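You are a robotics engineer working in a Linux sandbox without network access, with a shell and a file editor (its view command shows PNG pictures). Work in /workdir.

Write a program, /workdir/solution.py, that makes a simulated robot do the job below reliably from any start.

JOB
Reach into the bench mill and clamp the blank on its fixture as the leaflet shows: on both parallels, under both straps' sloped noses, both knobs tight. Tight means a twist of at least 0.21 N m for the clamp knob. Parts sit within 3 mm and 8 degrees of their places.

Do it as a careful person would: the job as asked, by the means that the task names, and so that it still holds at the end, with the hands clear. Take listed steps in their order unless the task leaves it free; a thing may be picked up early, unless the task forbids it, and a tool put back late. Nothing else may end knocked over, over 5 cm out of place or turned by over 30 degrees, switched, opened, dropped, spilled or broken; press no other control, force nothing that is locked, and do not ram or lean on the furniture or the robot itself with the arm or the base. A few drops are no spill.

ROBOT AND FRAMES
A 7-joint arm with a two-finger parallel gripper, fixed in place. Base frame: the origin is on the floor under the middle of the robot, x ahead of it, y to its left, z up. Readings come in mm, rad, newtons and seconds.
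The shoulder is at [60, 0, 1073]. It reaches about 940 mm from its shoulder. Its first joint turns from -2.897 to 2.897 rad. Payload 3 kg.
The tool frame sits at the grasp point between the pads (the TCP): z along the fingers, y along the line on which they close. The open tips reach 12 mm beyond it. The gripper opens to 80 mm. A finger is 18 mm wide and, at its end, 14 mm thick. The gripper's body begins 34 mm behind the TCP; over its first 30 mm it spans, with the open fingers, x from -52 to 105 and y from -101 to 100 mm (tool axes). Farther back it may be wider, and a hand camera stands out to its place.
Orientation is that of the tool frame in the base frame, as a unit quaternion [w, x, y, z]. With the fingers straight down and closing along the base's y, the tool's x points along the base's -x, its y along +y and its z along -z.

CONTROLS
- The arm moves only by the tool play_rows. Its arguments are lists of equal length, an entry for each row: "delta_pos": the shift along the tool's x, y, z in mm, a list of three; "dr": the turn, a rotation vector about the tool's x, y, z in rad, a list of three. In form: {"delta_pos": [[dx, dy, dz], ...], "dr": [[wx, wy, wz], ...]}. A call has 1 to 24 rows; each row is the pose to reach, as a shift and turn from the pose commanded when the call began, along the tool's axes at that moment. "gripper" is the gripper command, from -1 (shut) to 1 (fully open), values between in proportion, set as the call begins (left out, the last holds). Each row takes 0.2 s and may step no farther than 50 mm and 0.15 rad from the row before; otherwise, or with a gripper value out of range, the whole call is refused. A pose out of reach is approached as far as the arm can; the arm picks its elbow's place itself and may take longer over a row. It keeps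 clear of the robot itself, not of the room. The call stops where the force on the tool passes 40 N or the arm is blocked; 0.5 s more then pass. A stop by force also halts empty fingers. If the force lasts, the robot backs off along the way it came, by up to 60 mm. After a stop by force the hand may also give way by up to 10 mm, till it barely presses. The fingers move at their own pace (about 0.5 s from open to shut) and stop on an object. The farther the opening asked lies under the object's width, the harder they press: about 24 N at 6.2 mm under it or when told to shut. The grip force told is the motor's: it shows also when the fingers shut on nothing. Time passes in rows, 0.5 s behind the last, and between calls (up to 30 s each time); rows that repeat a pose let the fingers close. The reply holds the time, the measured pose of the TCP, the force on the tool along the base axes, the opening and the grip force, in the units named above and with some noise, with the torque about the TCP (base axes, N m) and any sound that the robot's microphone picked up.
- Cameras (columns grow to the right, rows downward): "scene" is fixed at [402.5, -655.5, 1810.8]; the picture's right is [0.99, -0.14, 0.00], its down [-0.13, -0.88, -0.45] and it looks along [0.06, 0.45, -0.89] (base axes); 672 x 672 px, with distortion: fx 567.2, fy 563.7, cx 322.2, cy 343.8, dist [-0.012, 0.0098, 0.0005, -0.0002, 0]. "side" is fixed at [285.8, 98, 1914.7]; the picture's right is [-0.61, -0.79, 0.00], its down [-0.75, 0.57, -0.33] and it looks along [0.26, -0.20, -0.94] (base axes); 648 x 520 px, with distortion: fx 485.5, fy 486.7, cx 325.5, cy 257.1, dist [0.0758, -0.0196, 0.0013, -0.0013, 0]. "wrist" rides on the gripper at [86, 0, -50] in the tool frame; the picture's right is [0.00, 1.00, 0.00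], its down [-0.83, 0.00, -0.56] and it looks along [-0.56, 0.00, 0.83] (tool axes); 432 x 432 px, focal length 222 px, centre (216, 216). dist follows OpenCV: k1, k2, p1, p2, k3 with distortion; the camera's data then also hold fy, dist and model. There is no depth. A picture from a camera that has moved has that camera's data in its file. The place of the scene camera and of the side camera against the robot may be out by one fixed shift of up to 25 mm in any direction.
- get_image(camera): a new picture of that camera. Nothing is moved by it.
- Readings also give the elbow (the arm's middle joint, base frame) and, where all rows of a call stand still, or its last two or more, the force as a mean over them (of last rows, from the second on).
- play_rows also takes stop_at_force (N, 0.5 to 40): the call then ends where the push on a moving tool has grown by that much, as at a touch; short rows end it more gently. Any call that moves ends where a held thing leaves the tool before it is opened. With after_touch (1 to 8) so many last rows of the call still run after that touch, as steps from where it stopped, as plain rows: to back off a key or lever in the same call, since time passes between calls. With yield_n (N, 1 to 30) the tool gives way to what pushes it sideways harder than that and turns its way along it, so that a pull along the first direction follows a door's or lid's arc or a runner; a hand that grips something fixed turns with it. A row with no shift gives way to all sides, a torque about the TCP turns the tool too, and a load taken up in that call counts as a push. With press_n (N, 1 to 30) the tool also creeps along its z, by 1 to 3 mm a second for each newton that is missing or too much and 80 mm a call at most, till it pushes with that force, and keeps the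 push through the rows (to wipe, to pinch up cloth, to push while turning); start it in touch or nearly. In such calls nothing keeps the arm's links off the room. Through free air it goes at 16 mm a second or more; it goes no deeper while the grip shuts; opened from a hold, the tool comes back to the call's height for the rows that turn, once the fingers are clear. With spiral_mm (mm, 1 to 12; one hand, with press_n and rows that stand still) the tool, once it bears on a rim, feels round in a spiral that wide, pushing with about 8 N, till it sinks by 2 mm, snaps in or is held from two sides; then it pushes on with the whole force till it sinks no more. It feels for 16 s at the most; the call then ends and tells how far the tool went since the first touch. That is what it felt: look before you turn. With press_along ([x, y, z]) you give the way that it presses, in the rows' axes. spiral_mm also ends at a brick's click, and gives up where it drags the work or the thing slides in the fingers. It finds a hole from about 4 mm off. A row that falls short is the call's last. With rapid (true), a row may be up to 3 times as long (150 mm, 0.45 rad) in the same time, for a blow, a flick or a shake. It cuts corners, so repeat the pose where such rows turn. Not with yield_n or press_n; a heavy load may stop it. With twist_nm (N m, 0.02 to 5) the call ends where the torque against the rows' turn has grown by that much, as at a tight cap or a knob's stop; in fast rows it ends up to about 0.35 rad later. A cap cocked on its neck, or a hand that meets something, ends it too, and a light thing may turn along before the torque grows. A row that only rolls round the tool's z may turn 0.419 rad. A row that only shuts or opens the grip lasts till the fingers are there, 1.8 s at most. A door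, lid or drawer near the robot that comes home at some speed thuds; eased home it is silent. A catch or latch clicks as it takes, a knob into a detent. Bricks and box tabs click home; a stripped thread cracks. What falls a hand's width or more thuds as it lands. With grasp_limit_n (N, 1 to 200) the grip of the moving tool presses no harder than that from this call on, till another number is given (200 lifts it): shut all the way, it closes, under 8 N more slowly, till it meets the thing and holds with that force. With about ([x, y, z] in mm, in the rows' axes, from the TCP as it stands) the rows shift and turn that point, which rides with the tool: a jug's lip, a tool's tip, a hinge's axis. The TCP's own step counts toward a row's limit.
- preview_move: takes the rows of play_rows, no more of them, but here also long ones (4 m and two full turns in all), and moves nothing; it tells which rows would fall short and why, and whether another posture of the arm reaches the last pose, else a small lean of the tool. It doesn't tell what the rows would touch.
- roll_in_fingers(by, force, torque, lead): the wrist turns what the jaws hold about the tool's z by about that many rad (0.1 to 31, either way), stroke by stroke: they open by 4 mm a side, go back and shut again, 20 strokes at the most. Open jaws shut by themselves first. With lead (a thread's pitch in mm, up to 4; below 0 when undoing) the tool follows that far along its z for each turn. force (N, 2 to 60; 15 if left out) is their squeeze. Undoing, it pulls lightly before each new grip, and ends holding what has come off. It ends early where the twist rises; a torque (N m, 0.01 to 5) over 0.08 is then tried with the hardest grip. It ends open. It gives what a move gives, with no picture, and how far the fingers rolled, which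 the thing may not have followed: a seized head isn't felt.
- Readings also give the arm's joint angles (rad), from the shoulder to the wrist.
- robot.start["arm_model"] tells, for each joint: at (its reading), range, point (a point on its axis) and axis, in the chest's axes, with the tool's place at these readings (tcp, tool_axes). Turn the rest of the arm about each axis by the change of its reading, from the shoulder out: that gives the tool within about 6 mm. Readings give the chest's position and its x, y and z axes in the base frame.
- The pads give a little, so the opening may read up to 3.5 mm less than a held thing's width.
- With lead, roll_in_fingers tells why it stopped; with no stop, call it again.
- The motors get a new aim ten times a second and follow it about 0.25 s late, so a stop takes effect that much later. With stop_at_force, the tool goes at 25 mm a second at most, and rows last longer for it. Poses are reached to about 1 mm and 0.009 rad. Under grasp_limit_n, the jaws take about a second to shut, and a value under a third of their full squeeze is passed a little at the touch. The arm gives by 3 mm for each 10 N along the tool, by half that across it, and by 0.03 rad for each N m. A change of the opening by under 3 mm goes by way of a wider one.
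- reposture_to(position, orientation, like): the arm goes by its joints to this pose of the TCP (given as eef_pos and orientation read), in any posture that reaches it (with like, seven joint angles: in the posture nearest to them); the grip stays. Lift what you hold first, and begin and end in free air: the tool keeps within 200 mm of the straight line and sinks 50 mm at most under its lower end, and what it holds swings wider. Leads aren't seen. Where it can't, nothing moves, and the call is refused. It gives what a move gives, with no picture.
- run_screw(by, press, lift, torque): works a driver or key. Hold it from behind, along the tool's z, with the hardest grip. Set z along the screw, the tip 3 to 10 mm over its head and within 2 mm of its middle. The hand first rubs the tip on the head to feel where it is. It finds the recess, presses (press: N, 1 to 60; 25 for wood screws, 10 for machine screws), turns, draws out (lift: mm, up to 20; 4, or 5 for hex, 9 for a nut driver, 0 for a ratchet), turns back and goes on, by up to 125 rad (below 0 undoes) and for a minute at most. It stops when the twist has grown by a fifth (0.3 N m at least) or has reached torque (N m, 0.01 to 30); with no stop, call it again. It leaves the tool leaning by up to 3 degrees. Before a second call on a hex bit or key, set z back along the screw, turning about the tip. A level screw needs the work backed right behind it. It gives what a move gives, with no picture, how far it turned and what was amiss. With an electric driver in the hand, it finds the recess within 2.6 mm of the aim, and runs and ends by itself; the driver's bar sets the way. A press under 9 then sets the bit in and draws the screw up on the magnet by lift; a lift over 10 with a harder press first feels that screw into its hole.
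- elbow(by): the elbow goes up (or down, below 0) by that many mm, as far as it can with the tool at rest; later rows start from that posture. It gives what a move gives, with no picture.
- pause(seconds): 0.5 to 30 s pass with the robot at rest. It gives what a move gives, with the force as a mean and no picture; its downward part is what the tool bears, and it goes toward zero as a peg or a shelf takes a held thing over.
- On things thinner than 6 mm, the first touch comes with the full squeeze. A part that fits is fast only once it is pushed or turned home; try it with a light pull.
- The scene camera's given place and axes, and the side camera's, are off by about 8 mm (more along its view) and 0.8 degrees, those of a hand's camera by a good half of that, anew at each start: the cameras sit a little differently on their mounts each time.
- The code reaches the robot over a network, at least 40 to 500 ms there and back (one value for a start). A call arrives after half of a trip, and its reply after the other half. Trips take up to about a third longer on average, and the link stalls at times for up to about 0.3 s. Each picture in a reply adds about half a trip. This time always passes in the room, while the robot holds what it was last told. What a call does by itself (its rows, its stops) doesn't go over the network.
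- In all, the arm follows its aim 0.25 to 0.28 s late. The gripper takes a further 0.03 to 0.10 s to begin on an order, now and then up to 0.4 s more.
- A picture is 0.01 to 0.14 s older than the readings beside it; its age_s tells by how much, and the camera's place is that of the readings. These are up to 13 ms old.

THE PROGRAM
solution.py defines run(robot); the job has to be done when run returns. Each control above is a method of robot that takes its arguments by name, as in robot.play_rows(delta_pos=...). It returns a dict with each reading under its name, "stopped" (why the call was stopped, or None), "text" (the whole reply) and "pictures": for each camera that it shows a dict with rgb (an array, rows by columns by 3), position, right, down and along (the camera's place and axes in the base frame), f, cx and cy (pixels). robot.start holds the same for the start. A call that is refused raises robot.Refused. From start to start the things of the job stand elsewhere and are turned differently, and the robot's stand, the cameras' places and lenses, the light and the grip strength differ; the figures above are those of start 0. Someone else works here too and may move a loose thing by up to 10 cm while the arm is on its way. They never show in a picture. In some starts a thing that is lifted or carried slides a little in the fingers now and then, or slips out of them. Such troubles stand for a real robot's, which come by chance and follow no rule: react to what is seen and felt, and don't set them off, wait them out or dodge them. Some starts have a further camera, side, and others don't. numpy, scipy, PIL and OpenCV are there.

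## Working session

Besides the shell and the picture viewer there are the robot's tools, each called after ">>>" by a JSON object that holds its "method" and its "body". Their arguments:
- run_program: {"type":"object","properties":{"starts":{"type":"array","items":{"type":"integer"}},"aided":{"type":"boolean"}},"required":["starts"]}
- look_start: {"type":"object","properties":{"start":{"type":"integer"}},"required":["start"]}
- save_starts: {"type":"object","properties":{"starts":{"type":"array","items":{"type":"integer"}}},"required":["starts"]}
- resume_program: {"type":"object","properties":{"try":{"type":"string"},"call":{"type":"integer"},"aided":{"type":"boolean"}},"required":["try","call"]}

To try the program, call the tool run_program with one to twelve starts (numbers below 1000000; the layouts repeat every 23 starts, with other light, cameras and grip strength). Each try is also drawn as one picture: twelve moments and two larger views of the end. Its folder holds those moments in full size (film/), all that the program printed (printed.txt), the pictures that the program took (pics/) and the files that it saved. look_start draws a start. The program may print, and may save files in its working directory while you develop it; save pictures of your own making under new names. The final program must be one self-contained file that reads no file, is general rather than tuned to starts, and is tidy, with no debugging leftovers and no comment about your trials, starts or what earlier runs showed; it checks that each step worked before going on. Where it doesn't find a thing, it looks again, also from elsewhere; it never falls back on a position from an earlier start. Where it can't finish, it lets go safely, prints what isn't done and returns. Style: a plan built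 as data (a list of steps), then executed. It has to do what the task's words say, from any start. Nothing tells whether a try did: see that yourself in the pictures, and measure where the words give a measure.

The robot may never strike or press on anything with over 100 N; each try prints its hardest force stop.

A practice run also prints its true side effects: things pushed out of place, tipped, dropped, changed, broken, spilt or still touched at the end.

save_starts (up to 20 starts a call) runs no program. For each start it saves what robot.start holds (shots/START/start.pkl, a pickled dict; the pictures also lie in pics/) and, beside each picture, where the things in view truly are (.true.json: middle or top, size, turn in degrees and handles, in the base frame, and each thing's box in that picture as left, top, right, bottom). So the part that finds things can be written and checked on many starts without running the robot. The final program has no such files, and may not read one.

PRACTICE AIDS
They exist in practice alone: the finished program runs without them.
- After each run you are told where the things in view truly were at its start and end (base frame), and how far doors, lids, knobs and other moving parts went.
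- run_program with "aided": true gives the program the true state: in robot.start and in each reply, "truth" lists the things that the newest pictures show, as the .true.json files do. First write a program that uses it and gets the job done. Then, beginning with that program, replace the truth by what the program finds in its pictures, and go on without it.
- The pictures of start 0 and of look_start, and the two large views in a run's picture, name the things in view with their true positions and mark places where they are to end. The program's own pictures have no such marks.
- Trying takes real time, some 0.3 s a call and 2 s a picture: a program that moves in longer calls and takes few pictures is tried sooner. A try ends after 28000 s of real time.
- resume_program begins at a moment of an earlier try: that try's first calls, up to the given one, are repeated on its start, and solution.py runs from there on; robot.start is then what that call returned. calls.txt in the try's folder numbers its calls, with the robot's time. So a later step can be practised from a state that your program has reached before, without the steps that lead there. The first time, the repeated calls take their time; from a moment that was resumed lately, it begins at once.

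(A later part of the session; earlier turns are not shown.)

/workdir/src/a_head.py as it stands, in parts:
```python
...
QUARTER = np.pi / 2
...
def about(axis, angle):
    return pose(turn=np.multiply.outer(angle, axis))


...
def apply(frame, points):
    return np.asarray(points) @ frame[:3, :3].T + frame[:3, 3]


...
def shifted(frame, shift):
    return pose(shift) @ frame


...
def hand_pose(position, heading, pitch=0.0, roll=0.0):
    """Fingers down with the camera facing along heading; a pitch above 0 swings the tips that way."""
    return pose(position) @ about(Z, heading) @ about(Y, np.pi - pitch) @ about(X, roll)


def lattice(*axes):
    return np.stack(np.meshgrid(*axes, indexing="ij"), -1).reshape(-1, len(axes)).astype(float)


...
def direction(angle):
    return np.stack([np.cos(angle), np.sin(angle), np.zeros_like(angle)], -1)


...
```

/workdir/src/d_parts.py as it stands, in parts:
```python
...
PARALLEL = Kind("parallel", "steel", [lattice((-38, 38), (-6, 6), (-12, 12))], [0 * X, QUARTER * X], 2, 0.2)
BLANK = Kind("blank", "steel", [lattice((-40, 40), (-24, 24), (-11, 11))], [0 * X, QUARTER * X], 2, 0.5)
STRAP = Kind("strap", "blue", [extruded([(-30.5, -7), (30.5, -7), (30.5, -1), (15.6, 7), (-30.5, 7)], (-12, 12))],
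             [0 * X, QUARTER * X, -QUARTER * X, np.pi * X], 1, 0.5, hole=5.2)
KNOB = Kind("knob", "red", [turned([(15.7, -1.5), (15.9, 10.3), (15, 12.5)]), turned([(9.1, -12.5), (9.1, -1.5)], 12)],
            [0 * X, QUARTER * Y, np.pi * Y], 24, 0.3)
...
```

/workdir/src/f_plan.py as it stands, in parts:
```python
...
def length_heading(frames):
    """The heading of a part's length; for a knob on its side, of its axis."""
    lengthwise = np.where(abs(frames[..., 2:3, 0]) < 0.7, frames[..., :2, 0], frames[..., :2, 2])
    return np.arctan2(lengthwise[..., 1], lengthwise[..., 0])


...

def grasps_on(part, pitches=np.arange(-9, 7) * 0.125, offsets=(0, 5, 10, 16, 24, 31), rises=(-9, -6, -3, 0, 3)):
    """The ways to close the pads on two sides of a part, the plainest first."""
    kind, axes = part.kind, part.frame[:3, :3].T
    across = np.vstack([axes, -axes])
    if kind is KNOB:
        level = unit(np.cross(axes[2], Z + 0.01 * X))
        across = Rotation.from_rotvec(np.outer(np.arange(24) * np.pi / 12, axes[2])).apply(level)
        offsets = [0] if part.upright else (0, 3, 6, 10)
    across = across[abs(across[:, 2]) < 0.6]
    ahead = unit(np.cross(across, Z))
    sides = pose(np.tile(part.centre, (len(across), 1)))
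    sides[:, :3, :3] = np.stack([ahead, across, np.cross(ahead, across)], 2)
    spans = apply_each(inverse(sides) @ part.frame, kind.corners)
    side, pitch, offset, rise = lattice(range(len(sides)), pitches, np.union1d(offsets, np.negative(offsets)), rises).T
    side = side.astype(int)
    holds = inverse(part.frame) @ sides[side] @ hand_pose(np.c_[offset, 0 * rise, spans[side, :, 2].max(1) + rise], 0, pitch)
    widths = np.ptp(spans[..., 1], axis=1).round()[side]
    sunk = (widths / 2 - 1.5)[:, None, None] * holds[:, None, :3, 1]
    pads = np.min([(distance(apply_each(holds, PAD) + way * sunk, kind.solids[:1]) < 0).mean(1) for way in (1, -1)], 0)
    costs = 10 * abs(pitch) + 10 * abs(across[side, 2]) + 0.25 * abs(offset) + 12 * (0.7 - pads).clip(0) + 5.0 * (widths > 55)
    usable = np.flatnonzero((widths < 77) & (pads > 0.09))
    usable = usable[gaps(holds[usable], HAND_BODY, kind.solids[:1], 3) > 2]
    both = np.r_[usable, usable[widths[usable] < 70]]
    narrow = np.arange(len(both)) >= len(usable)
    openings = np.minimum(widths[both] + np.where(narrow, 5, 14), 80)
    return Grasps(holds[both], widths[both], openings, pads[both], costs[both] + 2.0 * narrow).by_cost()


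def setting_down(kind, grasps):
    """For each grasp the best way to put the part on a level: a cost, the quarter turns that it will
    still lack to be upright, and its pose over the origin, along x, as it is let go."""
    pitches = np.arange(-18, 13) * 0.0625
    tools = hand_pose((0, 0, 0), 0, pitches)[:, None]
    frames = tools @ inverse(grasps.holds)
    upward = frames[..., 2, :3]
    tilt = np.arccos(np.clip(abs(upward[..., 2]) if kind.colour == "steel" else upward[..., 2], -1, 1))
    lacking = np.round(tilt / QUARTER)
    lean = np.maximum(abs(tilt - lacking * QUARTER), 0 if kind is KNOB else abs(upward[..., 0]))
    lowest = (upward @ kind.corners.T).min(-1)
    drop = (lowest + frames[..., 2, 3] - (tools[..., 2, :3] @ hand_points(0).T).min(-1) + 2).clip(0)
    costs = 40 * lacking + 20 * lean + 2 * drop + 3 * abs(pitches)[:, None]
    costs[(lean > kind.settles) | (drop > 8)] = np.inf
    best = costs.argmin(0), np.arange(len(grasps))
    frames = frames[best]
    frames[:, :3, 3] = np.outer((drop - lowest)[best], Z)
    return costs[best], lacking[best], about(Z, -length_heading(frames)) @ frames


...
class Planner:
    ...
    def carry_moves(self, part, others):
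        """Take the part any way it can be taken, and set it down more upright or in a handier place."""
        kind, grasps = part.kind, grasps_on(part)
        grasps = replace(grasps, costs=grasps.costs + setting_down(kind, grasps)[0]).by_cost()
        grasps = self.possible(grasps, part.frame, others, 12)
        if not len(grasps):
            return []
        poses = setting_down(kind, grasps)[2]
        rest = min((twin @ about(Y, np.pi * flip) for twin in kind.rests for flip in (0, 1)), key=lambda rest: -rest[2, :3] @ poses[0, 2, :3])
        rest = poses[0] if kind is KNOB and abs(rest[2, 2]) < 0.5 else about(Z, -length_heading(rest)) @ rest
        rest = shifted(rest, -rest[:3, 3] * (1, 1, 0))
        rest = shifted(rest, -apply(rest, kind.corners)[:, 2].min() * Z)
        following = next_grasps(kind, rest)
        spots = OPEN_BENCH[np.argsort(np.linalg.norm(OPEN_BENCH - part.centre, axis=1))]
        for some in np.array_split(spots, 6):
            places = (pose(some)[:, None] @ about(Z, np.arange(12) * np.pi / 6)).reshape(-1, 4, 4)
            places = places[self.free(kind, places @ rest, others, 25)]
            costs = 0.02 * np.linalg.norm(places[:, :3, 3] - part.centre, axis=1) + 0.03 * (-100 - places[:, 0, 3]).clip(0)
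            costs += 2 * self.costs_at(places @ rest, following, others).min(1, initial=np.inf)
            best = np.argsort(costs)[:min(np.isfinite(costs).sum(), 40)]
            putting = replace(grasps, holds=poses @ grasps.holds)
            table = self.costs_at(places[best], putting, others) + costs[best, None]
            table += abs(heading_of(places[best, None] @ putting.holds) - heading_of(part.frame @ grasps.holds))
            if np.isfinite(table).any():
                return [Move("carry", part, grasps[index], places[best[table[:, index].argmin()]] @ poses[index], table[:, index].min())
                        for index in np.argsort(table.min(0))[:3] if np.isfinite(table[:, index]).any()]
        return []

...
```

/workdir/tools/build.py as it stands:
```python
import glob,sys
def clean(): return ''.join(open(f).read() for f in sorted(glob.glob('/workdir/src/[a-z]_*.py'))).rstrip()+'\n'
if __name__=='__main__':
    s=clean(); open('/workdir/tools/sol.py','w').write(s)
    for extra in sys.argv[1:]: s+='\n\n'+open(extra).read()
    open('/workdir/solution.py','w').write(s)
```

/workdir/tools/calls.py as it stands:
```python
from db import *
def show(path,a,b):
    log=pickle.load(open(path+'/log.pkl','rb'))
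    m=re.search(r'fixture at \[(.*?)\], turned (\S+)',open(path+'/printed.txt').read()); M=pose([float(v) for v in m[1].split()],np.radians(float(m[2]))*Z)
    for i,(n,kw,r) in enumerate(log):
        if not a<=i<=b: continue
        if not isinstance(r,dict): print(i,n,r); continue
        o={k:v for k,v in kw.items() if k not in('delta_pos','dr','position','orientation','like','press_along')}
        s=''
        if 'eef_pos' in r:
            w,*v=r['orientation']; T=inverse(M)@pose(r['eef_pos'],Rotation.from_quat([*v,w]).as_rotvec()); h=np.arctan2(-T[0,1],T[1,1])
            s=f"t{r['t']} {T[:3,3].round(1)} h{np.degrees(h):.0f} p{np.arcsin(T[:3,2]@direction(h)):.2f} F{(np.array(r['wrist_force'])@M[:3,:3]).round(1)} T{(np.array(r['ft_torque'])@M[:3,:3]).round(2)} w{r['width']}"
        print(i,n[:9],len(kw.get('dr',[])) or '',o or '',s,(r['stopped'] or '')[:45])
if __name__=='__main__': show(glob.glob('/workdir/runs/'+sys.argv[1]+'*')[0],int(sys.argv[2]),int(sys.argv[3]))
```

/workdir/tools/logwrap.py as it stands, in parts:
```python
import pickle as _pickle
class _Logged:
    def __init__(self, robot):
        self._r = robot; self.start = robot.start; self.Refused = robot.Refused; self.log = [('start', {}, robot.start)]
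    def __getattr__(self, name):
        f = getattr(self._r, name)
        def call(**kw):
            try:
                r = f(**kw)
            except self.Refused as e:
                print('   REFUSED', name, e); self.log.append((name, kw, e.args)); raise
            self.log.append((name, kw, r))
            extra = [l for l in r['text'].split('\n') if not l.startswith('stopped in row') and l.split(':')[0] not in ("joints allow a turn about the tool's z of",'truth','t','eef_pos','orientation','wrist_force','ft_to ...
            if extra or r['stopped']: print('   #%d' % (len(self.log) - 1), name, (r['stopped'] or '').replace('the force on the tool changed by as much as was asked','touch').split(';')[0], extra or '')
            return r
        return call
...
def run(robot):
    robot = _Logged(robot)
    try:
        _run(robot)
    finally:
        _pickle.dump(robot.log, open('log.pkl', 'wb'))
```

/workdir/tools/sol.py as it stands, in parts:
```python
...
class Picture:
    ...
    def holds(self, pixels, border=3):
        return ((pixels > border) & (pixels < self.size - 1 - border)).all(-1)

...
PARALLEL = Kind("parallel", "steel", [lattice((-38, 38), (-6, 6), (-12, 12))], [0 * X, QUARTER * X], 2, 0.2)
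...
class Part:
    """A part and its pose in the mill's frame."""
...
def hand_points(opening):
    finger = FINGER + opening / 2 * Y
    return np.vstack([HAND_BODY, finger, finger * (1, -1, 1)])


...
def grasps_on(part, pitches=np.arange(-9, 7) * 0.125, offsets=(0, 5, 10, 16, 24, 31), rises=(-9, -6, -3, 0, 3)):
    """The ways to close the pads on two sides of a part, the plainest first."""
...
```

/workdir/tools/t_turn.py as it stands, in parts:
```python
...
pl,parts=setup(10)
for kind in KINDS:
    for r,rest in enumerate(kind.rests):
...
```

```bash
cd /workdir; python3 - <<'E'
s=open('src/f_plan.py').read()
s=s.replace('''    pitches = np.arange(-18, 13) * 0.0625
    tools = hand_pose((0, 0, 0), 0, pitches)[:, None]
''','''    pitch, roll = np.vstack([lattice(np.arange(-18, 13) * 0.0625, [0]), lattice([0], (-0.55, 0.55))]).T
    tools = hand_pose((0, 0, 0), 0, pitch, roll)[:, None]
''').replace("lacking = np.round(tilt / QUARTER)","lacking = np.where(tilt < kind.settles, 0, np.round(tilt / QUARTER))").replace("40 * lacking + 20 * lean + 2 * drop + 3 * abs(pitches)[:, None]","100 * lacking + 20 * lean + 2 * drop + (3 * abs(pitch) + 30 * abs(roll))[:, None]")
s=s.replace('''        rest = min((twin @ about(Y, np.pi * flip) for twin in kind.rests for flip in (0, 1)), key=lambda rest: -rest[2, :3] @ poses[0, 2, :3])
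        rest = poses[0] if kind is KNOB and abs(rest[2, 2]) < 0.5 else about(Z, -length_heading(rest)) @ rest
        rest = shifted(rest, -rest[:3, 3] * (1, 1, 0))
        rest = shifted(rest, -apply(rest, kind.corners)[:, 2].min() * Z)
''','''        rest = kind.rests[0] if lacking[0] == 0 else kind.rests[-1] if lacking[0] == 2 else kind.rests[1]
        if kind is STRAP and lacking[0] == 1 and poses[0, 2, 1] < 0:
            rest = kind.rests[2]
''').replace("poses = setting_down(kind, grasps)[2]","_, lacking, poses = setting_down(kind, grasps)")
open('src/f_plan.py','w').write(s)
s=open('src/d_parts.py').read()
s=s.replace("[0 * X, QUARTER * X], 2, 0.5)","[0 * X, QUARTER * X], 2, 1.05)")
open('src/d_parts.py','w').write(s)
E
cd tools; sed -i 's/^for kind in KINDS:/for kind in eval(sys.argv[1]):/' t_turn.py; export OMP_NUM_THREADS=1 OPENBLAS_NUM_THREADS=1; python3 build.py logwrap.py; timeout 500 python3 t_turn.py "[PARALLEL,BLANK]"
```

```text
parallel 1 (-60, -340) [c106 h17 p0.00 r-0.0 w24 pad0.43> p0.00 up-0.00 dr0][c105 h30 p0.00 r-0.0 w24 pad0.43> p0.00 up-0.00 dr0][c105 h30 p0.00 r-0.0 w24 pad0.43> p0.00 up-0.00 dr0][c105 h30 p0.00 r-0.0 w24 pad0.43> p0.00 up-0.00 dr0][c105 h30 p0.00 r-0.0 w24 pad0.43> p0.00 up-0.00 dr0] 1s
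parallel 1 (-60, -340) [c106 h-83 p0.00 r0.0 w24 pad0.43> p0.00 up0.00 dr0][c105 h-90 p0.00 r0.0 w24 pad0.43> p0.00 up0.00 dr0][c105 h-90 p0.00 r0.0 w24 pad0.43> p0.00 up0.00 dr0][c105 h-90 p0.00 r0.0 w24 pad0.43> p0.00 up0.00 dr0][c105 h-90 p0.00 r0.0 w24 pad0.43> p0.00 up0.00 dr0] 1s
parallel 1 (-100, 300) [c107 h-128 p0.00 r0.0 w24 pad0.43> p0.00 up-0.00 dr0][c105 h-120 p0.00 r0.0 w24 pad0.43> p0.00 up0.00 dr0][c105 h-120 p0.00 r0.0 w24 pad0.43> p0.00 up0.00 dr0][c105 h-120 p0.00 r0.0 w24 pad0.43> p0.00 up0.00 dr0][c105 h-120 p0.00 r0.0 w24 pad0.43> p0.00 up0.00 dr0] 1s
parallel 1 (0, -250) [d52 h-120 p-0.95 r0.0 w0 pad0.00> p-0.95 up0.00 dr0][c106 h-174 p0.00 r0.0 w24 pad0.43> p0.00 up0.00 dr0][c105 h180 p0.00 r0.0 w24 pad0.43> p0.00 up0.00 dr0][c105 h-180 p0.00 r0.0 w24 pad0.43> p0.00 up0.00 dr0][c105 h-180 p0.00 r0.0 w24 pad0.43> p0.00 up0.00 dr0] 2s
blank 1 (-60, -340) [c41 h17 p0.00 r-0.0 w22 pad1.00> p0.00 up-0.52 dr0][c40 h30 p0.00 r-0.0 w22 pad1.00> p0.00 up-0.52 dr0][c40 h30 p0.00 r-0.0 w22 pad1.00> p0.00 up-0.52 dr0][c40 h30 p0.00 r-0.0 w22 pad1.00> p0.00 up-0.52 dr0][c40 h30 p0.00 r-0.0 w22 pad1.00> p0.00 up-0.52 dr0] 1s
blank 1 (-60, -340) [c41 h-83 p0.00 r0.0 w22 pad1.00> p0.00 up0.52 dr0][c40 h-90 p0.00 r0.0 w22 pad1.00> p0.00 up0.52 dr0][c40 h-90 p0.00 r0.0 w22 pad1.00> p0.00 up0.52 dr0][c40 h-90 p0.00 r0.0 w22 pad1.00> p0.00 up0.52 dr0][c40 h-90 p0.00 r0.0 w22 pad1.00> p0.00 up0.52 dr0] 1s
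blank 1 (-100, 300) [c42 h-128 p0.13 r0.0 w22 pad1.00> p0.00 up0.52 dr0][c40 h-120 p0.00 r0.0 w22 pad1.00> p0.00 up0.52 dr0][c40 h-120 p0.00 r0.0 w22 pad1.00> p0.00 up0.52 dr0][c40 h-120 p0.00 r0.0 w22 pad1.00> p0.00 up0.52 dr0][c40 h-120 p0.00 r0.0 w22 pad1.00> p0.00 up0.52 dr0] 1s
blank 1 (0, -250) [d49 h75 p0.76 r0.0 w0 pad0.00> p0.76 up0.00 dr0][c41 h6 p0.00 r-0.0 w22 pad1.00> p0.00 up-0.52 dr0][c40 h-0 p0.00 r-0.0 w22 pad1.00> p0.00 up-0.52 dr0][c40 h-0 p0.00 r-0.0 w22 pad1.00> p0.00 up-0.52 dr0][c40 h-0 p0.00 r-0.0 w22 pad1.00> p0.00 up-0.52 dr0] 2s
```

```bash
cd /workdir/tools; cat > /tmp/d.py <<'E'
from t_sim import *
p=Part(PARALLEL,PARALLEL.rests[1].copy())
g=grasps_on(p); g=g[g.widths>70]
c,l,f=setting_down(PARALLEL,g); T=p.frame@g.holds
low=(T[:,2,:3]@hand_points(0).T).min(1)+T[:,2,3]
print(len(g),(l==0).sum())
for i in np.argsort(c)[:14]:
    h=np.arctan2(-T[i,0,1],T[i,1,1]); U=f[i]@g.holds[i]; h2=np.arctan2(-U[0,1],U[1,1])
    print(round(c[i]),l[i],'pitch',np.arcsin(T[i,:3,2]@direction(h)).round(2),T[i,:3,3].round(),'pad',g.pads[i].round(2),'low',low[i].round(1),'>',np.arcsin(U[:3,2]@direction(h2)).round(2),f[i,2,2].round(2),f[i,2,3].round(1))
for pt in np.arange(-10,8)*.125:
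    T=hand_pose((0,0,0),0,pt); print(pt,(hand_points(0)@T[2,:3]).min().round(1),end='; ')
E
PYTHONPATH=$PYTHONPATH:. timeout 60 python3 /tmp/d.py
```

```text
1094 474
1 0.0 pitch -1.12 [ 0. 16. 15.] pad 0.14 low -12.1 > 0.44 -1.0 12.0
1 0.0 pitch -1.12 [ 0. 16. 12.] pad 0.21 low -15.1 > 0.44 -1.0 12.0
1 0.0 pitch -1.12 [ 0. 16.  3.] pad 0.21 low -24.1 > 0.44 -1.0 12.0
1 0.0 pitch -1.12 [ 0. 16.  9.] pad 0.26 low -18.1 > 0.44 -1.0 12.0
1 0.0 pitch -1.12 [ 0. 16.  6.] pad 0.29 low -21.1 > 0.44 -1.0 12.0
1 0.0 pitch -1.12 [ 0. 10.  3.] pad 0.43 low -24.1 > 0.44 -1.0 12.0
1 0.0 pitch -1.12 [ 0. 10.  9.] pad 0.48 low -18.1 > 0.44 -1.0 12.0
1 0.0 pitch -1.12 [ 0. 10. 12.] pad 0.4 low -15.1 > 0.44 -1.0 12.0
1 0.0 pitch -1.12 [0. 5. 9.] pad 0.64 low -18.1 > 0.44 -1.0 12.0
1 0.0 pitch -1.12 [ 0. 10.  6.] pad 0.5 low -21.1 > 0.44 -1.0 12.0
1 0.0 pitch -1.12 [0. 5. 6.] pad 0.67 low -21.1 > 0.44 -1.0 12.0
1 0.0 pitch -1.12 [ 0.  5. 15.] pad 0.36 low -12.1 > 0.44 -1.0 12.0
1 0.0 pitch -1.12 [ 0.  5. 12.] pad 0.5 low -15.1 > 0.44 -1.0 12.0
1 0.0 pitch -1.12 [ 0. 10. 15.] pad 0.29 low -12.1 > 0.44 -1.0 12.0
-1.25 -34.8; -1.125 -27.1; -1.0 -18.9; -0.875 -14.6; -0.75 -14.9; -0.625 -15.0; -0.5 -14.8; -0.375 -14.5; -0.25 -13.9; -0.125 -13.0; 0.0 -12.0; 0.125 -13.0; 0.25 -13.9; 0.375 -14.5; 0.5 -14.8; 0.625 -19.0; 0.75 -32.4; 0.875 -45.3; 
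```

```bash
cd /workdir; sed -i 's/rises=(-9, -6, -3, 0, 3))/rises=(-9, -6, -3, 0, 3, 5))/' src/f_plan.py; cd tools; export OMP_NUM_THREADS=1 OPENBLAS_NUM_THREADS=1; python3 build.py logwrap.py; timeout 100 python3 t_turn.py "[PARALLEL]"; timeout 400 python3 t_sim.py "[0,1,7,8,12,14]"
```

```text
parallel 1 (-60, -340) [c30 h107 p0.50 r-0.0 w76 pad0.31> p-0.94 up0.99 dr0]seat 0s
parallel 1 (-60, -340) [c29 h7 p0.50 r0.0 w76 pad0.31> p-0.94 up-0.99 dr0]seat 0s
parallel 1 (-100, 300) [c32 h142 p-0.88 r0.0 w76 pad0.26> p0.56 up-0.99 dr0]seat 0s
parallel 1 (0, -250) [c34 h-84 p-0.88 r0.0 w76 pad0.26> p0.56 up0.99 dr0]seat 0s
0: [c18 -99,262>-120,320 h150 p-0.37 r0.0 w12]p3 [d56 0,284>-65,329 h135 p-0.57 r0.0 w0]p4 [d46 -99,421>-136,406 h-0 p0.38 r0.0 w0]b1 s5 [d56 16,-266>-62,-328 h-120 p-0.76 r0.0 w0]s4 [c15 178,-356>80,-400 h-75 p-0.12 r0.0 w32]k3 [c21 115,-280>80,-400 h105 p0.50 r0.0 w32]k3 9s
1: [c34 -161,118>-160,-280 h-177 p-0.37 r0.0 w76]p2 [d64 -34,267>-87,296 h-105 p0.00 r0.2 w0]p6 b4 s10 [d56 35,-253>-35,-325 h-90 p-0.76 r0.0 w0]s5 k3 [c18 119,-309>80,-360 h-75 p-0.37 r0.0 w32]k3 8s
7: p27 [d73 59,251>-125,328 h124 p-0.99 r-0.2 w0]p4 [d50 -15,470>-75,417 h75 p0.57 r0.0 w0]b1 s7 [d127 -175,-103>-196,-261 h-174 p-0.41 r0.4 w0]s8 k3 [c23 59,-260>-40,-320 h90 p0.63 r0.0 w32]k3 6s
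8: [d60 -164,95>-164,275 h180 p-1.14 r0.0 w0]p2 !!parallel [[143.0, 225.0]] b3 s3 [c32 -51,-242>-40,-400 h64 p0.50 r0.0 w24]s4 k3 [d64 -188,-194>-124,-405 h-90 p-1.14 r0.0 w0]k3 7s
12: [d48 -60,271>-121,323 h-105 p0.19 r0.0 w0]p3 [d68 2,264>-99,329 h-100 p0.21 r0.4 w0]p3 [d47 -122,432>-162,387 h45 p0.38 r0.0 w0]b1 s19 [c28 -124,-261>-80,-320 h74 p0.13 r0.0 w61]s5 [c14 -47,-265>-80,-320 h90 p0.13 r0.0 w32]k3 [c18 96,-327>80,-400 h105 p0.25 r0.0 w32]k3 10s
14: p9 [d53 83,249>70,308 h120 p-0.95 r0.0 w0][c8 70,308>40,360 h87 p-0.25 r0.0 w12]p3 [d44 -68,296>-60,335 h-120 p0.00 r0.0 w0]b1 s4 [c25 -77,-255>-80,-320 h112 p0.13 r0.0 w24]s4 [c17 49,-350>0,-400 h60 p0.38 r0.0 w32]k3 [c26 119,-254>0,-400 h-105 p-0.88 r0.0 w32]k3 6s
```

```bash
cd /workdir; python3 - <<'E'
s=open('tools/logwrap.py').read()
s=s.replace("class _Logged:","_out = []\n_print = print\ndef print(*a):\n    _out.append(' '.join(str(x) for x in a))\nnp.set_printoptions(suppress=True, linewidth=200)\nclass _Logged:")
s=s.replace("        _pickle.dump(","        open('out.txt', 'w').write('\\n'.join(_out) + '\\n'); _print(_out[-1][:150])\n        _pickle.dump(")
s=s.replace("if extra or r['stopped']:","if extra or (r['stopped'] and 'as much as was asked' not in r['stopped']):")
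open('tools/logwrap.py','w').write(s)
s=open('tools/calls.py').read().replace("printed.txt","out.txt")
open('tools/calls.py','w').write(s)
E
python3 tools/build.py tools/logwrap.py
```

```text
(no output)
```

>>> {"method": "run_program", "body": {"starts": [13,18,19,21,2,3], "aided": true}}

```text
start 13: the program ran to its end; ended at 566 s after 238 calls; force stops 0; side effects: none; picture: runs/013_start13/film.png
truly, at the start (base frame, mm): short blank middle [135.0, 709.0, 751.0], turned 133.0 degrees; short parallel middle [169.0, 806.0, 752.0], turned -153.0 degrees; clamp strap middle [852.0, 215.0, 747.0], turned -125.0 degrees; short parallel middle [268.0, 702.0, 752.0], turned -24.0 degrees; clamp strap middle [681.0, 177.0, 747.0], turned -75.0 degrees; clamp knob middle [695.0, 446.0, 753.0], turned -37.0 degrees; clamp knob middle [652.0, 266.0, 752.0], turned 32.0 degrees
truly, at the end (base frame, mm): short blank middle [474.0, 544.0, 868.0], turned 135.0 degrees; clamp strap middle [518.0, 501.0, 886.0], turned -45.0 degrees; short parallel middle [462.0, 533.0, 845.0], turned -45.0 degrees; clamp strap middle [430.0, 587.0, 886.0], turned 134.0 degrees; clamp knob middle [688.0, 440.0, 754.0], turned -12.0 degrees; clamp knob middle [430.0, 588.0, 905.0], turned -160.0 degrees; oil can middle [1004.0, 566.0, 833.0], turned -25.0 degrees
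stopped: the knob could not be seated; not done: second knob tight

start 18: the program ran to its end; ended at 226 s after 122 calls; force stops 0; side effects: fx strap0 is still touched; picture: runs/013_start18/film.png
truly, at the start (base frame, mm): short blank middle [593.0, 572.0, 751.0], turned -9.0 degrees; short parallel middle [625.0, 484.0, 752.0], turned -23.0 degrees; clamp strap middle [624.0, -310.0, 747.0], turned 50.0 degrees; short parallel middle [433.0, 479.0, 752.0], turned 112.0 degrees; clamp strap middle [778.0, -101.0, 747.0], turned 54.0 degrees; clamp knob middle [642.0, -51.0, 752.0], turned -87.0 degrees; clamp knob middle [469.0, -111.0, 752.0], turned -2.0 degrees
truly, at the end (base frame, mm): short blank middle [620.0, 200.0, 868.0], turned -90.0 degrees; short parallel middle [603.0, 201.0, 845.0], turned 90.0 degrees; clamp strap middle [624.0, -310.0, 817.0], turned 50.0 degrees; short parallel middle [637.0, 201.0, 845.0], turned 90.0 degrees; clamp strap middle [778.0, -101.0, 747.0], turned 54.0 degrees; clamp knob middle [642.0, -51.0, 752.0], turned -87.0 degrees; clamp knob middle [469.0, -111.0, 752.0], turned -2.0 degrees; safety goggles middle [960.0, -460.0, 777.0], turned -105.0 degrees; oil can middle [1010.0, -160.0, 833.0], turned -70.0 degrees
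stopped: no free way for the arm; not done: first strap on its stud, second strap on its stud, first knob tight, second knob tight

start 19: the program ran to its end; ended at 658 s after 221 calls; force stops 1, the hardest at 40 N; side effects: none; picture: runs/013_start19/film.png
truly, at the start (base frame, mm): short blank middle [16.0, 775.0, 751.0], turned -63.0 degrees; short parallel middle [60.0, 678.0, 752.0], turned -138.0 degrees; clamp strap middle [405.0, 202.0, 747.0], turned 34.0 degrees; short parallel middle [-115.0, 708.0, 752.0], turned -109.0 degrees; clamp strap middle [525.0, 266.0, 747.0], turned -176.0 degrees; clamp knob middle [322.0, 234.0, 752.0], turned 30.0 degrees
truly, at the end (base frame, mm): short blank middle [297.0, 509.0, 868.0], turned -46.0 degrees; short parallel middle [285.0, 497.0, 845.0], turned -45.0 degrees; clamp strap middle [341.0, 465.0, 886.0], turned -45.0 degrees; short parallel middle [309.0, 521.0, 845.0], turned -45.0 degrees; clamp strap middle [254.0, 552.0, 886.0], turned 135.0 degrees; clamp knob middle [253.0, 553.0, 905.0], turned -170.0 degrees; clamp knob middle [341.0, 465.0, 905.0], turned -175.0 degrees
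done: second knob tight

start 21: the program ran to its end; ended at 984 s after 440 calls; force stops 1, the hardest at 40 N; side effects: none; picture: runs/013_start21/film.png
truly, at the start (base frame, mm): short blank middle [688.0, 28.0, 751.0], turned 161.0 degrees; short parallel middle [856.0, 71.0, 752.0], turned 121.0 degrees; clamp strap middle [256.0, -466.0, 747.0], turned 120.0 degrees; short parallel middle [754.0, 59.0, 752.0], turned 130.0 degrees; clamp strap middle [269.0, -326.0, 747.0], turned -63.0 degrees; clamp knob middle [477.0, -553.0, 752.0], turned 158.0 degrees; clamp knob middle [330.0, -299.0, 752.0], turned 119.0 degrees
truly, at the end (base frame, mm): short blank middle [580.0, -227.0, 866.0], turned -135.0 degrees; short parallel middle [602.0, -489.0, 796.0], turned -22.0 degrees; clamp strap middle [624.0, -183.0, 886.0], turned 45.0 degrees; short parallel middle [568.0, -214.0, 845.0], turned 45.0 degrees; clamp strap middle [536.0, -271.0, 886.0], turned -136.0 degrees; clamp knob middle [624.0, -182.0, 905.0], turned -23.0 degrees; clamp knob middle [536.0, -270.0, 905.0], turned -85.0 degrees
done: second knob tight

start 2: the program ran to its end; ended at 226 s after 121 calls; force stops 0; side effects: none; picture: runs/013_start2/film.png
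truly, at the start (base frame, mm): short blank middle [405.0, 693.0, 751.0], turned -43.0 degrees; short parallel middle [420.0, 598.0, 752.0], turned 151.0 degrees; clamp strap middle [357.0, 23.0, 747.0], turned -42.0 degrees; short parallel middle [296.0, 669.0, 752.0], turned 141.0 degrees; clamp knob middle [323.0, 88.0, 752.0], turned 6.0 degrees; clamp knob middle [429.0, -128.0, 752.0], turned -27.0 degrees
truly, at the end (base frame, mm): short blank middle [470.0, 350.0, 868.0], turned -90.0 degrees; short parallel middle [453.0, 350.0, 845.0], turned 90.0 degrees; clamp strap middle [469.0, 412.0, 886.0], turned 90.0 degrees; short parallel middle [487.0, 350.0, 845.0], turned 90.0 degrees; clamp knob middle [323.0, 88.0, 752.0], turned 6.0 degrees; clamp knob middle [429.0, -128.0, 752.0], turned -27.0 degrees
stopped: no strap can be reached; not done: second strap on its stud, first knob tight, second knob tight

start 3: the program ran to its end; ended at 154 s after 102 calls; force stops 1, the hardest at 40 N; side effects: fx parallel0 is still touched; picture: runs/013_start3/film.png
truly, at the start (base frame, mm): short blank middle [512.0, 699.0, 751.0], turned 18.0 degrees; short parallel middle [575.0, 497.0, 752.0], turned -116.0 degrees; clamp strap middle [669.0, -26.0, 747.0], turned 77.0 degrees; short parallel middle [437.0, 599.0, 752.0], turned -60.0 degrees; clamp strap middle [518.0, -45.0, 747.0], turned -2.0 degrees; clamp knob middle [409.0, -64.0, 752.0], turned 47.0 degrees; clamp knob middle [411.0, 15.0, 752.0], turned -75.0 degrees
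truly, at the end (base frame, mm): short blank middle [512.0, 699.0, 751.0], turned 18.0 degrees; short parallel middle [476.0, 526.0, 893.0], turned -41.0 degrees; clamp strap middle [669.0, -26.0, 747.0], turned 77.0 degrees; short parallel middle [587.0, 250.0, 845.0], turned -90.0 degrees; clamp strap middle [518.0, -45.0, 747.0], turned -2.0 degrees; clamp knob middle [409.0, -64.0, 752.0], turned 47.0 degrees; clamp knob middle [411.0, 15.0, 752.0], turned -75.0 degrees; fixture leaflet middle [829.0, 782.0, 873.0], turned -72.0 degrees
stopped: the arm was stopped on its way (the force on the tool passed its limit at 40 N (the readings are from after the stop); the commanded pose is
```

```bash
cd /workdir/runs; grep -v '^done' 013_start19/out.txt | cut -c1-260; grep -H -E 'LOST|SKIP|not there|limit' 013_*/out.txt | cut -c1-120
```

```text
fixture at [297.1 509.1 840.9], turned 45.1 degrees, from 7 views
seat parallel [-150.  431.  -88.] [17.  0.  6.] 3 w 12.0 t 26.6
   refined [0.5 0.3 0. ] [-0.   0.  -0.2] 0.79
   gripped 11.6 37.9 [ 0.6 -0.1 -0.7] [0.  0.7 0.1] 0.82
   brought 11.6 [-0.1  0.1 -0.8] [ 0.  -1.5 -0.1] 0.71
   lowered [ 0.4 -0.1  4.2] [ 0.2 -0.2 -0.1] [0.4, 0.1, -1.0]
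   #35 play_rows stopped in row 3: it sank and bears again, or is held from two sides ['the tool went since the first touch: [-0.4, -0.9, 0.4]']
   spiral [ 0.3  0.6 -2. ] [-0.9 -0.8 -0.2] [0.0, 0.8, -1.4]
   held for 28.8
   seen [-0.6 -0.4 -2.3] [ 0.1  0.4 -0.2] 0.6
seat parallel [-46. 287. -88.] [-17.   0.   6.] 20 w 76.0 t 69.2
   refined [-1.4  0.7  0. ] [-0.  -0.  -1.2] 0.69
   gripped 75.5 38.5 [ 0.1  0.4 -2.4] [ 1.5 -0.2  0.3] 0.8
   brought 75.5 [ 0.  -0.  -0.1] [ 0.2 -0.   0. ] 0.77
   lowered [-0.1  0.5  4.6] [ 0.  -0.2  0.2] [-0.5, -0.5, -2.5]
   #55 play_rows stopped in row 3: it sank and bears again, or is held from two sides ['the tool went since the first touch: [-0.5, -0.4, 0.4]']
   spiral [-0.3  1.5 -2.6] [-0.7 -0.1 -1.1] [0.2, 0.8, -2.2]
   held for 20.9
   seen [ 0.1  0.6 -1.7] [ 3.  -0.1  0.1] 0.61
seat blank [-10. 387. -89.] [ 0.  0. 29.] 0 w 48.0 t 106.8
   refined [ 0. -0. -0.] [ 0.  -0.  -0.1] 0.85
   gripped 0.0 26.7 [0. 0. 0.] [ 0. -0. -0.] 0.0
seat blank [-95. 384. -89.] [ 0.  0. 29.] 0 w 48.0 t 124.4
   refined [-0.6  0.2 -0. ] [ 0.   0.  -0.3] 0.82
   gripped 47.8 38.3 [ 1.4 -0.  -0.3] [-0.  -0.6 -0. ] 0.78
   brought 47.8 [ 0.1  0.  -0.1] [-0.  -0.1  0. ] 0.88
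   lowered [0.6 0.3 4.7] [ 0.1 -0.1 -0.2] [-0.6, 1.4, -1.7]
   #84 play_rows  ['the tool went since the first touch: [-0.3, -0.7, 0.0]']
   spiral [ 0.3  0.1 -2. ] [-0.4 -0.5 -1.3] [-1.4, 7.1, 4.8]
   held for 30.0
   seen [ 0.4  0.3 -2.6] [ 0.2 -0.3 -1.1] 0.85
seat strap [ -11. -333.  -93.] [ 0. 62. 47.] 7 w 24.0 t 169.9
   refined [-0.1  0.4 -0. ] [ 0.  -0.  -0.3] 0.9
   gripped 23.9 38.1 [-0.8  0.1 -1.2] [0.  0.3 0.1] 0.77
   brought 23.9 [-0.  -0.1 -0.2] [0.  0.4 0.1] 0.73
   lowered [ 0.   0.3 -1.9] [ 0.2  0.1 -0.1] [0.8, -0.8, 1.1]
   held for 15.1
   seen [0.9 0.4 0.4] [ 0.2  1.4 -0.1] 0.81
carry strap [-142. -294.  -93.] [-120. -320.  -93.] 23 w 61.0 t 201.8
   refined [ 0.  -0.3 -0. ] [-0.   0.   0.2] 0.85
   #114 play_rows stopped in row 1: the force on the tool passed its limit at 40 N (the readings are from after the stop) ['stops so far: 1, the hardest at 40 N']
   gripped 0.0 27.0 [-0.   0.4 -2. ] [1.8 0.  0. ] 0.04
   #116 play_rows  ['stops so far: 1, the hardest at 40 N']
   #117 play_rows  ['stops so far: 1, the hardest at 40 N']
seat strap [-169. -288.  -93.] [  0. -62.  47.] 9 w 24.0 t 218.7
   #119 play_rows  ['stops so far: 1, the hardest at 40 N']
   #120 reposture_to  ['stops so far: 1, the hardest at 40 N']
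   #121 reposture_to  ['stops so far: 1, the hardest at 40 N']
   refined [ 0.5 -0.2  0. ] [0.  0.  0.4] 0.8
   #123 play_rows  ['stops so far: 1, the hardest at 40 N']
   #124 play_rows  ['stops so far: 1, the hardest at 40 N']
   #125 play_rows  ['stops so far: 1, the hardest at 40 N']
   gripped 23.9 37.9 [ 0.4  0.  -1.6] [-0.  -0.7  0. ] 0.86
   #127 play_rows  ['stops so far: 1, the hardest at 40 N']
   REFUSED reposture_to it found no way there; nothing moved
   #129 play_rows  ['stops so far: 1, the hardest at 40 N']
   #130 play_rows  ['stops so far: 1, the hardest at 40 N']
   #131 play_rows  ['stops so far: 1, the hardest at 40 N']
   #132 play_rows  ['stops so far: 1, the hardest at 40 N']
   #133 reposture_to  ['stops so far: 1, the hardest at 40 N']
   brought 23.9 [-0.2 -0.1  0.2] [-0.   0.1 -0. ] 0.86
   #135 play_rows  ['stops so far: 1, the hardest at 40 N']
   #136 play_rows  ['stops so far: 1, the hardest at 40 N']
   #137 play_rows  ['stops so far: 1, the hardest at 40 N']
   lowered [ 0.2 -0.2 -2.1] [-0.2 -0.1  0.1] [-0.3, -0.3, 1.9]
   held for 18.8
   #138 play_rows  ['stops so far: 1, the hardest at 40 N']
   #139 play_rows  ['stops so far: 1, the hardest at 40 N']
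   seen [-0.2  0.  -0.9] [-0.2  1.1  0. ] 0.82
carry knob [-177. -212.  -87.] [-120. -320.  -87.] 18 w 32.0 t 254.4
   #141 play_rows  ['stops so far: 1, the hardest at 40 N']
   #142 reposture_to  ['stops so far: 1, the hardest at 40 N']
   #143 reposture_to  ['stops so far: 1, the hardest at 40 N']
   #144 reposture_to  ['stops so far: 1, the hardest at 40 N']
   refined [-0.3  0.1  0. ] [-0. -0.  5.] 0.68
   #146 play_rows  ['stops so far: 1, the hardest at 40 N']
   #147 play_rows  ['stops so far: 1, the hardest at 40 N']
   #148 play_rows  ['stops so far: 1, the hardest at 40 N']
   gripped 31.2 38.0 [-0.  -0.4  0.1] [ 0.2 -0.   0. ] 0.0
   #150 play_rows  ['stops so far: 1, the hardest at 40 N']
   #151 reposture_to  ['stops so far: 1, the hardest at 40 N']
   #152 reposture_to  ['stops so far: 1, the hardest at 40 N']
   brought 31.2 [-0.1  2.   0.7] [0.6 0.  0. ] 0.7
   #154 play_rows  ['stops so far: 1, the hardest at 40 N']
   #155 play_rows  ['stops so far: 1, the hardest at 40 N']
   #156 play_rows stopped in row 4: touch ['stops so far: 1, the hardest at 40 N']
   lowered [ 0.1 -0.5  1.2] [0.3 0.  0.3] [0.5, -0.1, 0.4]
   held for 9.6
   #157 play_rows  ['stops so far: 1, the hardest at 40 N']
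   #158 play_rows  ['stops so far: 1, the hardest at 40 N']
seat knob [-121. -321.  -87.] [ 0. 62. 66.] 3 w 32.0 t 282.9
   #160 play_rows  ['stops so far: 1, the hardest at 40 N']
   #161 reposture_to  ['stops so far: 1, the hardest at 40 N']
   #162 reposture_to  ['stops so far: 1, the hardest at 40 N']
   refined [-0.2 -0.5 -0. ] [ 0.   0.  -4.5] 0.8
   #164 play_rows  ['stops so far: 1, the hardest at 40 N']
   #165 play_rows  ['stops so far: 1, the hardest at 40 N']
   #166 play_rows  ['stops so far: 1, the hardest at 40 N']
   gripped 31.3 37.9 [ 0.2 -0.4  1.2] [-0.  0.  0.] 0.7
   #168 play_rows  ['stops so far: 1, the hardest at 40 N']
   #169 reposture_to  ['stops so far: 1, the hardest at 40 N']
   #170 reposture_to  ['stops so far: 1, the hardest at 40 N']
   brought 31.3 [-0.1  0.3 -0.1] [ 0.2  0.1 -0. ] 0.73
   #172 play_rows  ['stops so far: 1, the hardest at 40 N']
   #173 play_rows  ['stops so far: 1, the hardest at 40 N']
   #174 play_rows stopped in row 4: touch ['stops so far: 1, the hardest at 40 N']
   lowered [ 0.3 -0.1  5.7] [-0.   0.1  0. ] [-0.3, 0.2, -0.7]
   #175 roll_in_fingers  ['stops so far: 1, the hardest at 40 N', 'fingers rolled: 18.151', 'strokes: 7']
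   rolled [-0.1 62.6 75.3] [117.4 136.1   0.4] 48.3 [0.1, 0.1, 0.0] [0.0, 0.01, -0.02]
   #176 roll_in_fingers  ['stops so far: 1, the hardest at 40 N', 'fingers rolled: 15.533', 'strokes: 6']
   rolled [-0.  62.3 72. ] [105.  146.    0.3] 48.3 [0.8, 0.0, -0.4] [0.0, 0.02, -0.02]
   #177 roll_in_fingers the twist at the wrist rose to the torque asked for ['stops so far: 1, the hardest at 40 N', 'fingers rolled: 0.716', 'strokes: 2', 'stopped: the twist at the wrist rose to the torque asked for']
   rolled [ 0.2 61.8 72. ] [-147.1  102.9   -0.3] 48.5 [0.4, 0.0, 0.3] [0.03, -0.02, 0.01]
   held for 158.7
   #178 play_rows  ['stops so far: 1, the hardest at 40 N']
   #179 play_rows  ['stops so far: 1, the hardest at 40 N']
   seen [ 1.  -0.3  0.1] [0.2 0.2 0. ] 0.74
carry knob [ 178. -309.  -88.] [  80. -400.  -87.] 20 w 32.0 t 458.0
   #181 play_rows  ['stops so far: 1, the hardest at 40 N']
   #182 reposture_to  ['stops so far: 1, the hardest at 40 N']
   #183 reposture_to  ['stops so far: 1, the hardest at 40 N']
   #184 reposture_to  ['stops so far: 1, the hardest at 40 N']
   #185 reposture_to  ['stops so far: 1, the hardest at 40 N']
   refined [1.  0.2 0. ] [ 0.   0.  -4.4] 0.86
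   #187 play_rows  ['stops so far: 1, the hardest at 40 N']
   #188 play_rows  ['stops so far: 1, the hardest at 40 N']
   #189 play_rows  ['stops so far: 1, the hardest at 40 N']
   gripped 31.4 37.5 [ 1.  -1.3 -0.4] [ 0.3  0.2 -0. ] 0.73
   #191 play_rows  ['stops so far: 1, the hardest at 40 N']
   #192 reposture_to  ['stops so far: 1, the hardest at 40 N']
   brought 31.4 [ 0.2 -0.2 -0.1] [-0.1 -0.1 -0. ] 0.75
   #194 play_rows  ['stops so far: 1, the hardest at 40 N']
   #195 play_rows  ['stops so far: 1, the hardest at 40 N']
   #196 play_rows stopped in row 5: touch ['stops so far: 1, the hardest at 40 N']
   lowered [ 0.2  0.  -0.4] [-0.1  0.1  0.2] [-0.5, 0.8, 0.0]
   held for 9.5
   #197 play_rows  ['stops so far: 1, the hardest at 40 N']
   #198 play_rows  ['stops so far: 1, the hardest at 40 N']
seat knob [  81. -399.  -87.] [  0. -62.  66.] 3 w 32.0 t 486.2
   #200 play_rows  ['stops so far: 1, the hardest at 40 N']
   #201 reposture_to  ['stops so far: 1, the hardest at 40 N']
   refined [-0.4  1.1  0. ] [-0.   0.  -2.9] 0.89
   #203 play_rows  ['stops so far: 1, the hardest at 40 N']
   #204 play_rows  ['stops so far: 1, the hardest at 40 N']
   #205 play_rows  ['stops so far: 1, the hardest at 40 N']
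   gripped 30.9 38.1 [ 0.8 -0.7  0.3] [-0.1 -0.  -0. ] 0.8
   #207 play_rows  ['stops so far: 1, the hardest at 40 N']
   #208 reposture_to  ['stops so far: 1, the hardest at 40 N']
   #209 reposture_to  ['stops so far: 1, the hardest at 40 N']
   #210 reposture_to  ['stops so far: 1, the hardest at 40 N']
   #211 reposture_to  ['stops so far: 1, the hardest at 40 N']
   brought 30.9 [-0. -0.  0.] [-0. -0. -0.] 0.83
   #213 play_rows  ['stops so far: 1, the hardest at 40 N']
   #214 play_rows  ['stops so far: 1, the hardest at 40 N']
   #215 play_rows stopped in row 4: touch ['stops so far: 1, the hardest at 40 N']
   lowered [ 0.3 -0.6  6.2] [-0.2 -0.  -0.2] [0.3, -0.3, -0.5]
   #216 roll_in_fingers  ['stops so far: 1, the hardest at 40 N', 'fingers rolled: 18.85', 'strokes: 7']
   rolled [ -0.1 -62.3  79. ] [125.2 128.7  -1.1] 48.2 [-0.1, -0.4, 0.8] [-0.01, 0.01, 0.0]
   #217 roll_in_fingers  ['stops so far: 1, the hardest at 40 N', 'fingers rolled: 15.533', 'strokes: 6']
   rolled [ -0.2 -62.1  76.6] [-113.5 -139.3    0.8] 48.2 [-0.5, -0.2, 0.4] [-0.02, -0.03, -0.03]
   #218 roll_in_fingers the twist at the wrist rose to the torque asked for ['stops so far: 1, the hardest at 40 N', 'fingers rolled: 0.035', 'strokes: 2', 'stopped: the twist at the wrist rose to the torque asked for']
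   rolled [ -0.3 -61.9  76.5] [ 118.9 -134.5    0.1] 48.2 [0.3, -0.2, 0.1] [0.02, -0.03, -0.01]
   held for 160.2
   #219 play_rows  ['stops so far: 1, the hardest at 40 N']
   #220 play_rows  ['stops so far: 1, the hardest at 40 N']
   seen [ 0.6 -0.5 -0.3] [ 0.1 -0.  -0.1] 0.74
013_start13/out.txt:   not there
013_start18/out.txt:   LOST parallel after 2.3 at [-80. 320.  -9.]
013_start19/out.txt:   #114 play_rows stopped in row 1: the force on the tool passed its limit at 40 N (the readings are
013_start2/out.txt:   not there
013_start21/out.txt:   LOST parallel after 7.1 at [ 18.   7. 200.]
013_start21/out.txt:   SKIPPED
013_start21/out.txt:   LOST parallel after 2.1 at [-79. 325. -10.]
013_start21/out.txt:   LOST strap after 1.3 at [-150. -290.  -69.]
013_start21/out.txt:   #264 play_rows stopped in row 3: the force on the tool passed its limit at 40 N (the readings are
013_start21/out.txt:   LOST strap after 1.3 at [-174. -283.  -69.]
013_start21/out.txt:   LOST strap after 1.3 at [-177. -281.  -67.]
013_start21/out.txt:   LOST strap after 1.3 at [-183. -279.  -69.]
013_start21/out.txt:   LOST strap after 2.6 at [-204. -273.  -12.]
013_start21/out.txt:   not there
013_start3/out.txt:   LOST parallel after 3.7 at [-151.  320.  200.]
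013_start3/out.txt:   LOST parallel after 2.2 at [-64. 343. -12.]
013_start3/out.txt:   #102 reposture_to the force on the tool passed its limit at 40 N (the readings are from after the 
013_start3/out.txt:stopped: the arm was stopped on its way (the force on the tool passed its limit at 40 N (the readings
```

```bash
cd /workdir; sed -i "s/not in (\"joints allow/not in ('stops so far','stopped',\"joints allow/" tools/logwrap.py; cat > tools/o.sh <<'E'
#!/bin/bash
# o.sh run [from] [to]
f=$(ls -d /workdir/runs/$1*|head -1)/out.txt
sed -E "s/'stops so far[^']*',? ?//" $f | grep -v -E '^done|(play_rows|reposture_to) +\[\]|touch \[\]' | sed -n "${2:-1},${3:-999}p" | cut -c1-${4:-150}
E
chmod +x tools/o.sh; cd tools; python3 calls.py 013_start19 111 116; python3 calls.py 013_start3 92 102; echo; ./o.sh 013_start13 | tail -32 | cut -c1-110; echo; ./o.sh 013_start2/ | tail -8; cat ../runs/013_start19/calls.txt | sed -n 110,117p | cut -c1-150
```

```text
111 get_image  {'camera': 'wrist'}  
112 play_rows 3  t211.7 [-141.9 -293.7  -47.1] h79 p0.00 F[-0.  -0.1 -0.6] T[-0.01 -0.01 -0.02] w74.9 
113 play_rows 10 {'stop_at_force': 4.0} t214.3 [-141.6 -293.7  -82.8] h79 p0.00 F[ 0.7  0.3 -0.5] T[0.01 0.02 0.01] w74.9 
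114 play_rows 3 {'gripper': -1.0} t215.3 [-140.  -293.8  -73.9] h79 p-0.00 F[0.4 0.6 1.2] T[-0.04 -0.05 -0.02] w0.0 stopped in row 1: the force on the tool passe
115 get_image  {'camera': 'wrist'}  
116 play_rows 3 {'gripper': 0.875} t217.4 [-139.6 -294.1  -74.8] h79 p-0.00 F[ 0.2 -0.5  0.1] T[-0.02  0.02 -0.02] w74.8 
92 play_rows 3 {'gripper': 1.0} t138.2 [-64.3 343.   30.4] h162 p-0.12 F[ 0.1  0.1 -0.4] T[ 0.02 -0.01 -0.04] w79.2 
93 reposture   t141.5 [-94.1 262.9 139.8] h-102 p0.50 F[ 0.2  0.5 -0.4] T[0.   0.01 0.01] w79.2 
94 reposture   t142.6 [-93.8 263.1 -15.5] h-102 p0.50 F[ 0.7 -0.2  0.1] T[0.01 0.02 0.  ] w79.2 
95 get_image  {'camera': 'wrist'}  
96 play_rows 3  t144.6 [-95.2 257.7 -48.9] h-104 p0.50 F[-0.1 -0.7 -0.1] T[-0.01 -0.02  0.03] w79.2 
97 play_rows 10 {'stop_at_force': 4.0} t147.2 [-96.1 249.4 -83.1] h-104 p0.50 F[-0.6 -0.5  0.2] T[-0.01 -0.04 -0.02] w79.2 
98 play_rows 3 {'gripper': -1.0} t148.6 [-96.  249.4 -83. ] h-104 p0.50 F[ 0.6 -0.3  0.7] T[ 0.02  0.04 -0.04] w75.5 
99 get_image  {'camera': 'wrist'}  
100 play_rows 7  t150.6 [-92.6 266.2 -15. ] h-104 p0.50 F[ 0.5  0.4 -2.1] T[0.03 0.02 0.04] w75.5 
101 reposture   t151.9 [-93.4 266.2  95.5] h-104 p0.50 F[ 0.  -0.3 -1.6] T[ 0.03 -0.04  0.04] w75.5 
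102 reposture   t153.9 [-91.3 279.2  66.8] h-131 p0.18 F[ 1.8  1.7 -1.9] T[-0.15  0.08  0.29] w75.5 the force on the tool passed its limit at 40 

   touched [ 2.2 -0.1 -1.4] [ 0.1 -0.1  0. ]
   dragged [-61.2 -34.2 -13.2] [1.0, 4.5, 8.5]
   dragged [-120.2  -66.5  -13.2] [1.9, 4.4, 9.4]
drag knob [  74. -230.  -87.] [ -45. -303.  -87.] 60 w 0.0 t 470.5
   refined [ 0.4  0.2 -0. ] [-0.  -0.  -4.3] 0.69
   touched [ 3.7  0.3 -2.8] [-0. -0.  0.]
   dragged [-60.4 -36.2 -14.9] [1.8, 4.4, 7.3]
   dragged [-117.3  -70.8  -15.1] [1.9, 6.1, 8.4]
drag knob [  79. -228.  -84.] [   9. -349.  -84.] 59 w 0.0 t 490.1
   not there
drag knob [  74. -230.  -87.] [ -45. -304.  -87.] 60 w 0.0 t 494.6
   refined [ 0.3 -0.2  0. ] [ 0.  -0.  -4.7] 0.62
   touched [ 4.5  0.5 -2.2] [-0.1  0.   0.1]
   dragged [-59.2 -35.8 -15.6] [-1.2, 4.1, 9.9]
   dragged [-116.4  -71.9  -15.4] [1.0, 4.5, 8.0]
drag knob [  74. -230.  -87.] [ -64. -312.  -87.] 60 w 0.0 t 513.7
   refined [0.6 0.  0. ] [-0.  -0.  -4.5] 0.64
   touched [ 4.9  0.5 -2.1] [-0.1 -0.1  0.2]
   dragged [-66.5 -39.4 -15.9] [0.8, 4.6, 7.6]
   dragged [-134.7  -79.9  -15.9] [1.5, 3.9, 8.6]
drag knob [  75. -230.  -87.] [ -49. -296.  -87.] 59 w 0.0 t 534.0
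   refined [ 0.5  0.  -0. ] [-0.  -0.   0.5] 0.65
drag knob [  75. -230.  -87.] [ -48. -297.  -87.] 59 w 0.0 t 539.1
   refined [ 0.3 -0.3  0. ] [ 0.  -0.  -0.5] 0.62
   touched [ 5.  -0.4 -2.8] [-0.1  0.1  0.1]
   dragged [-60.5 -33.9 -16.3] [1.9, 5.8, 11.1]
   dragged [-120.3  -66.3  -16.4] [1.3, 4.8, 8.8]
drag knob [  75. -230.  -87.] [ -48. -297.  -87.] 59 w 0.0 t 557.3
   refined [ 0.4  0.  -0. ] [-0.  -0.   1.3] 0.65
drag knob [  75. -230.  -87.] [ -46. -300.  -87.] 60 w 0.0 t 562.3
   refined [ 0.2 -0.1 -0. ] [ 0.  -0.   0.3] 0.63
stopped: the knob could not be seated; not done: second knob tight

110 208.7 s reposture_to
111 208.7 s get_image
112 211.7 s play_rows
113 214.3 s play_rows
114 215.3 s play_rows
115 215.3 s get_image
116 217.4 s play_rows
117 218.7 s play_rowssed: can't read /workdir/runs/013_start2/calls.txt/out.txt: Not a directory
```

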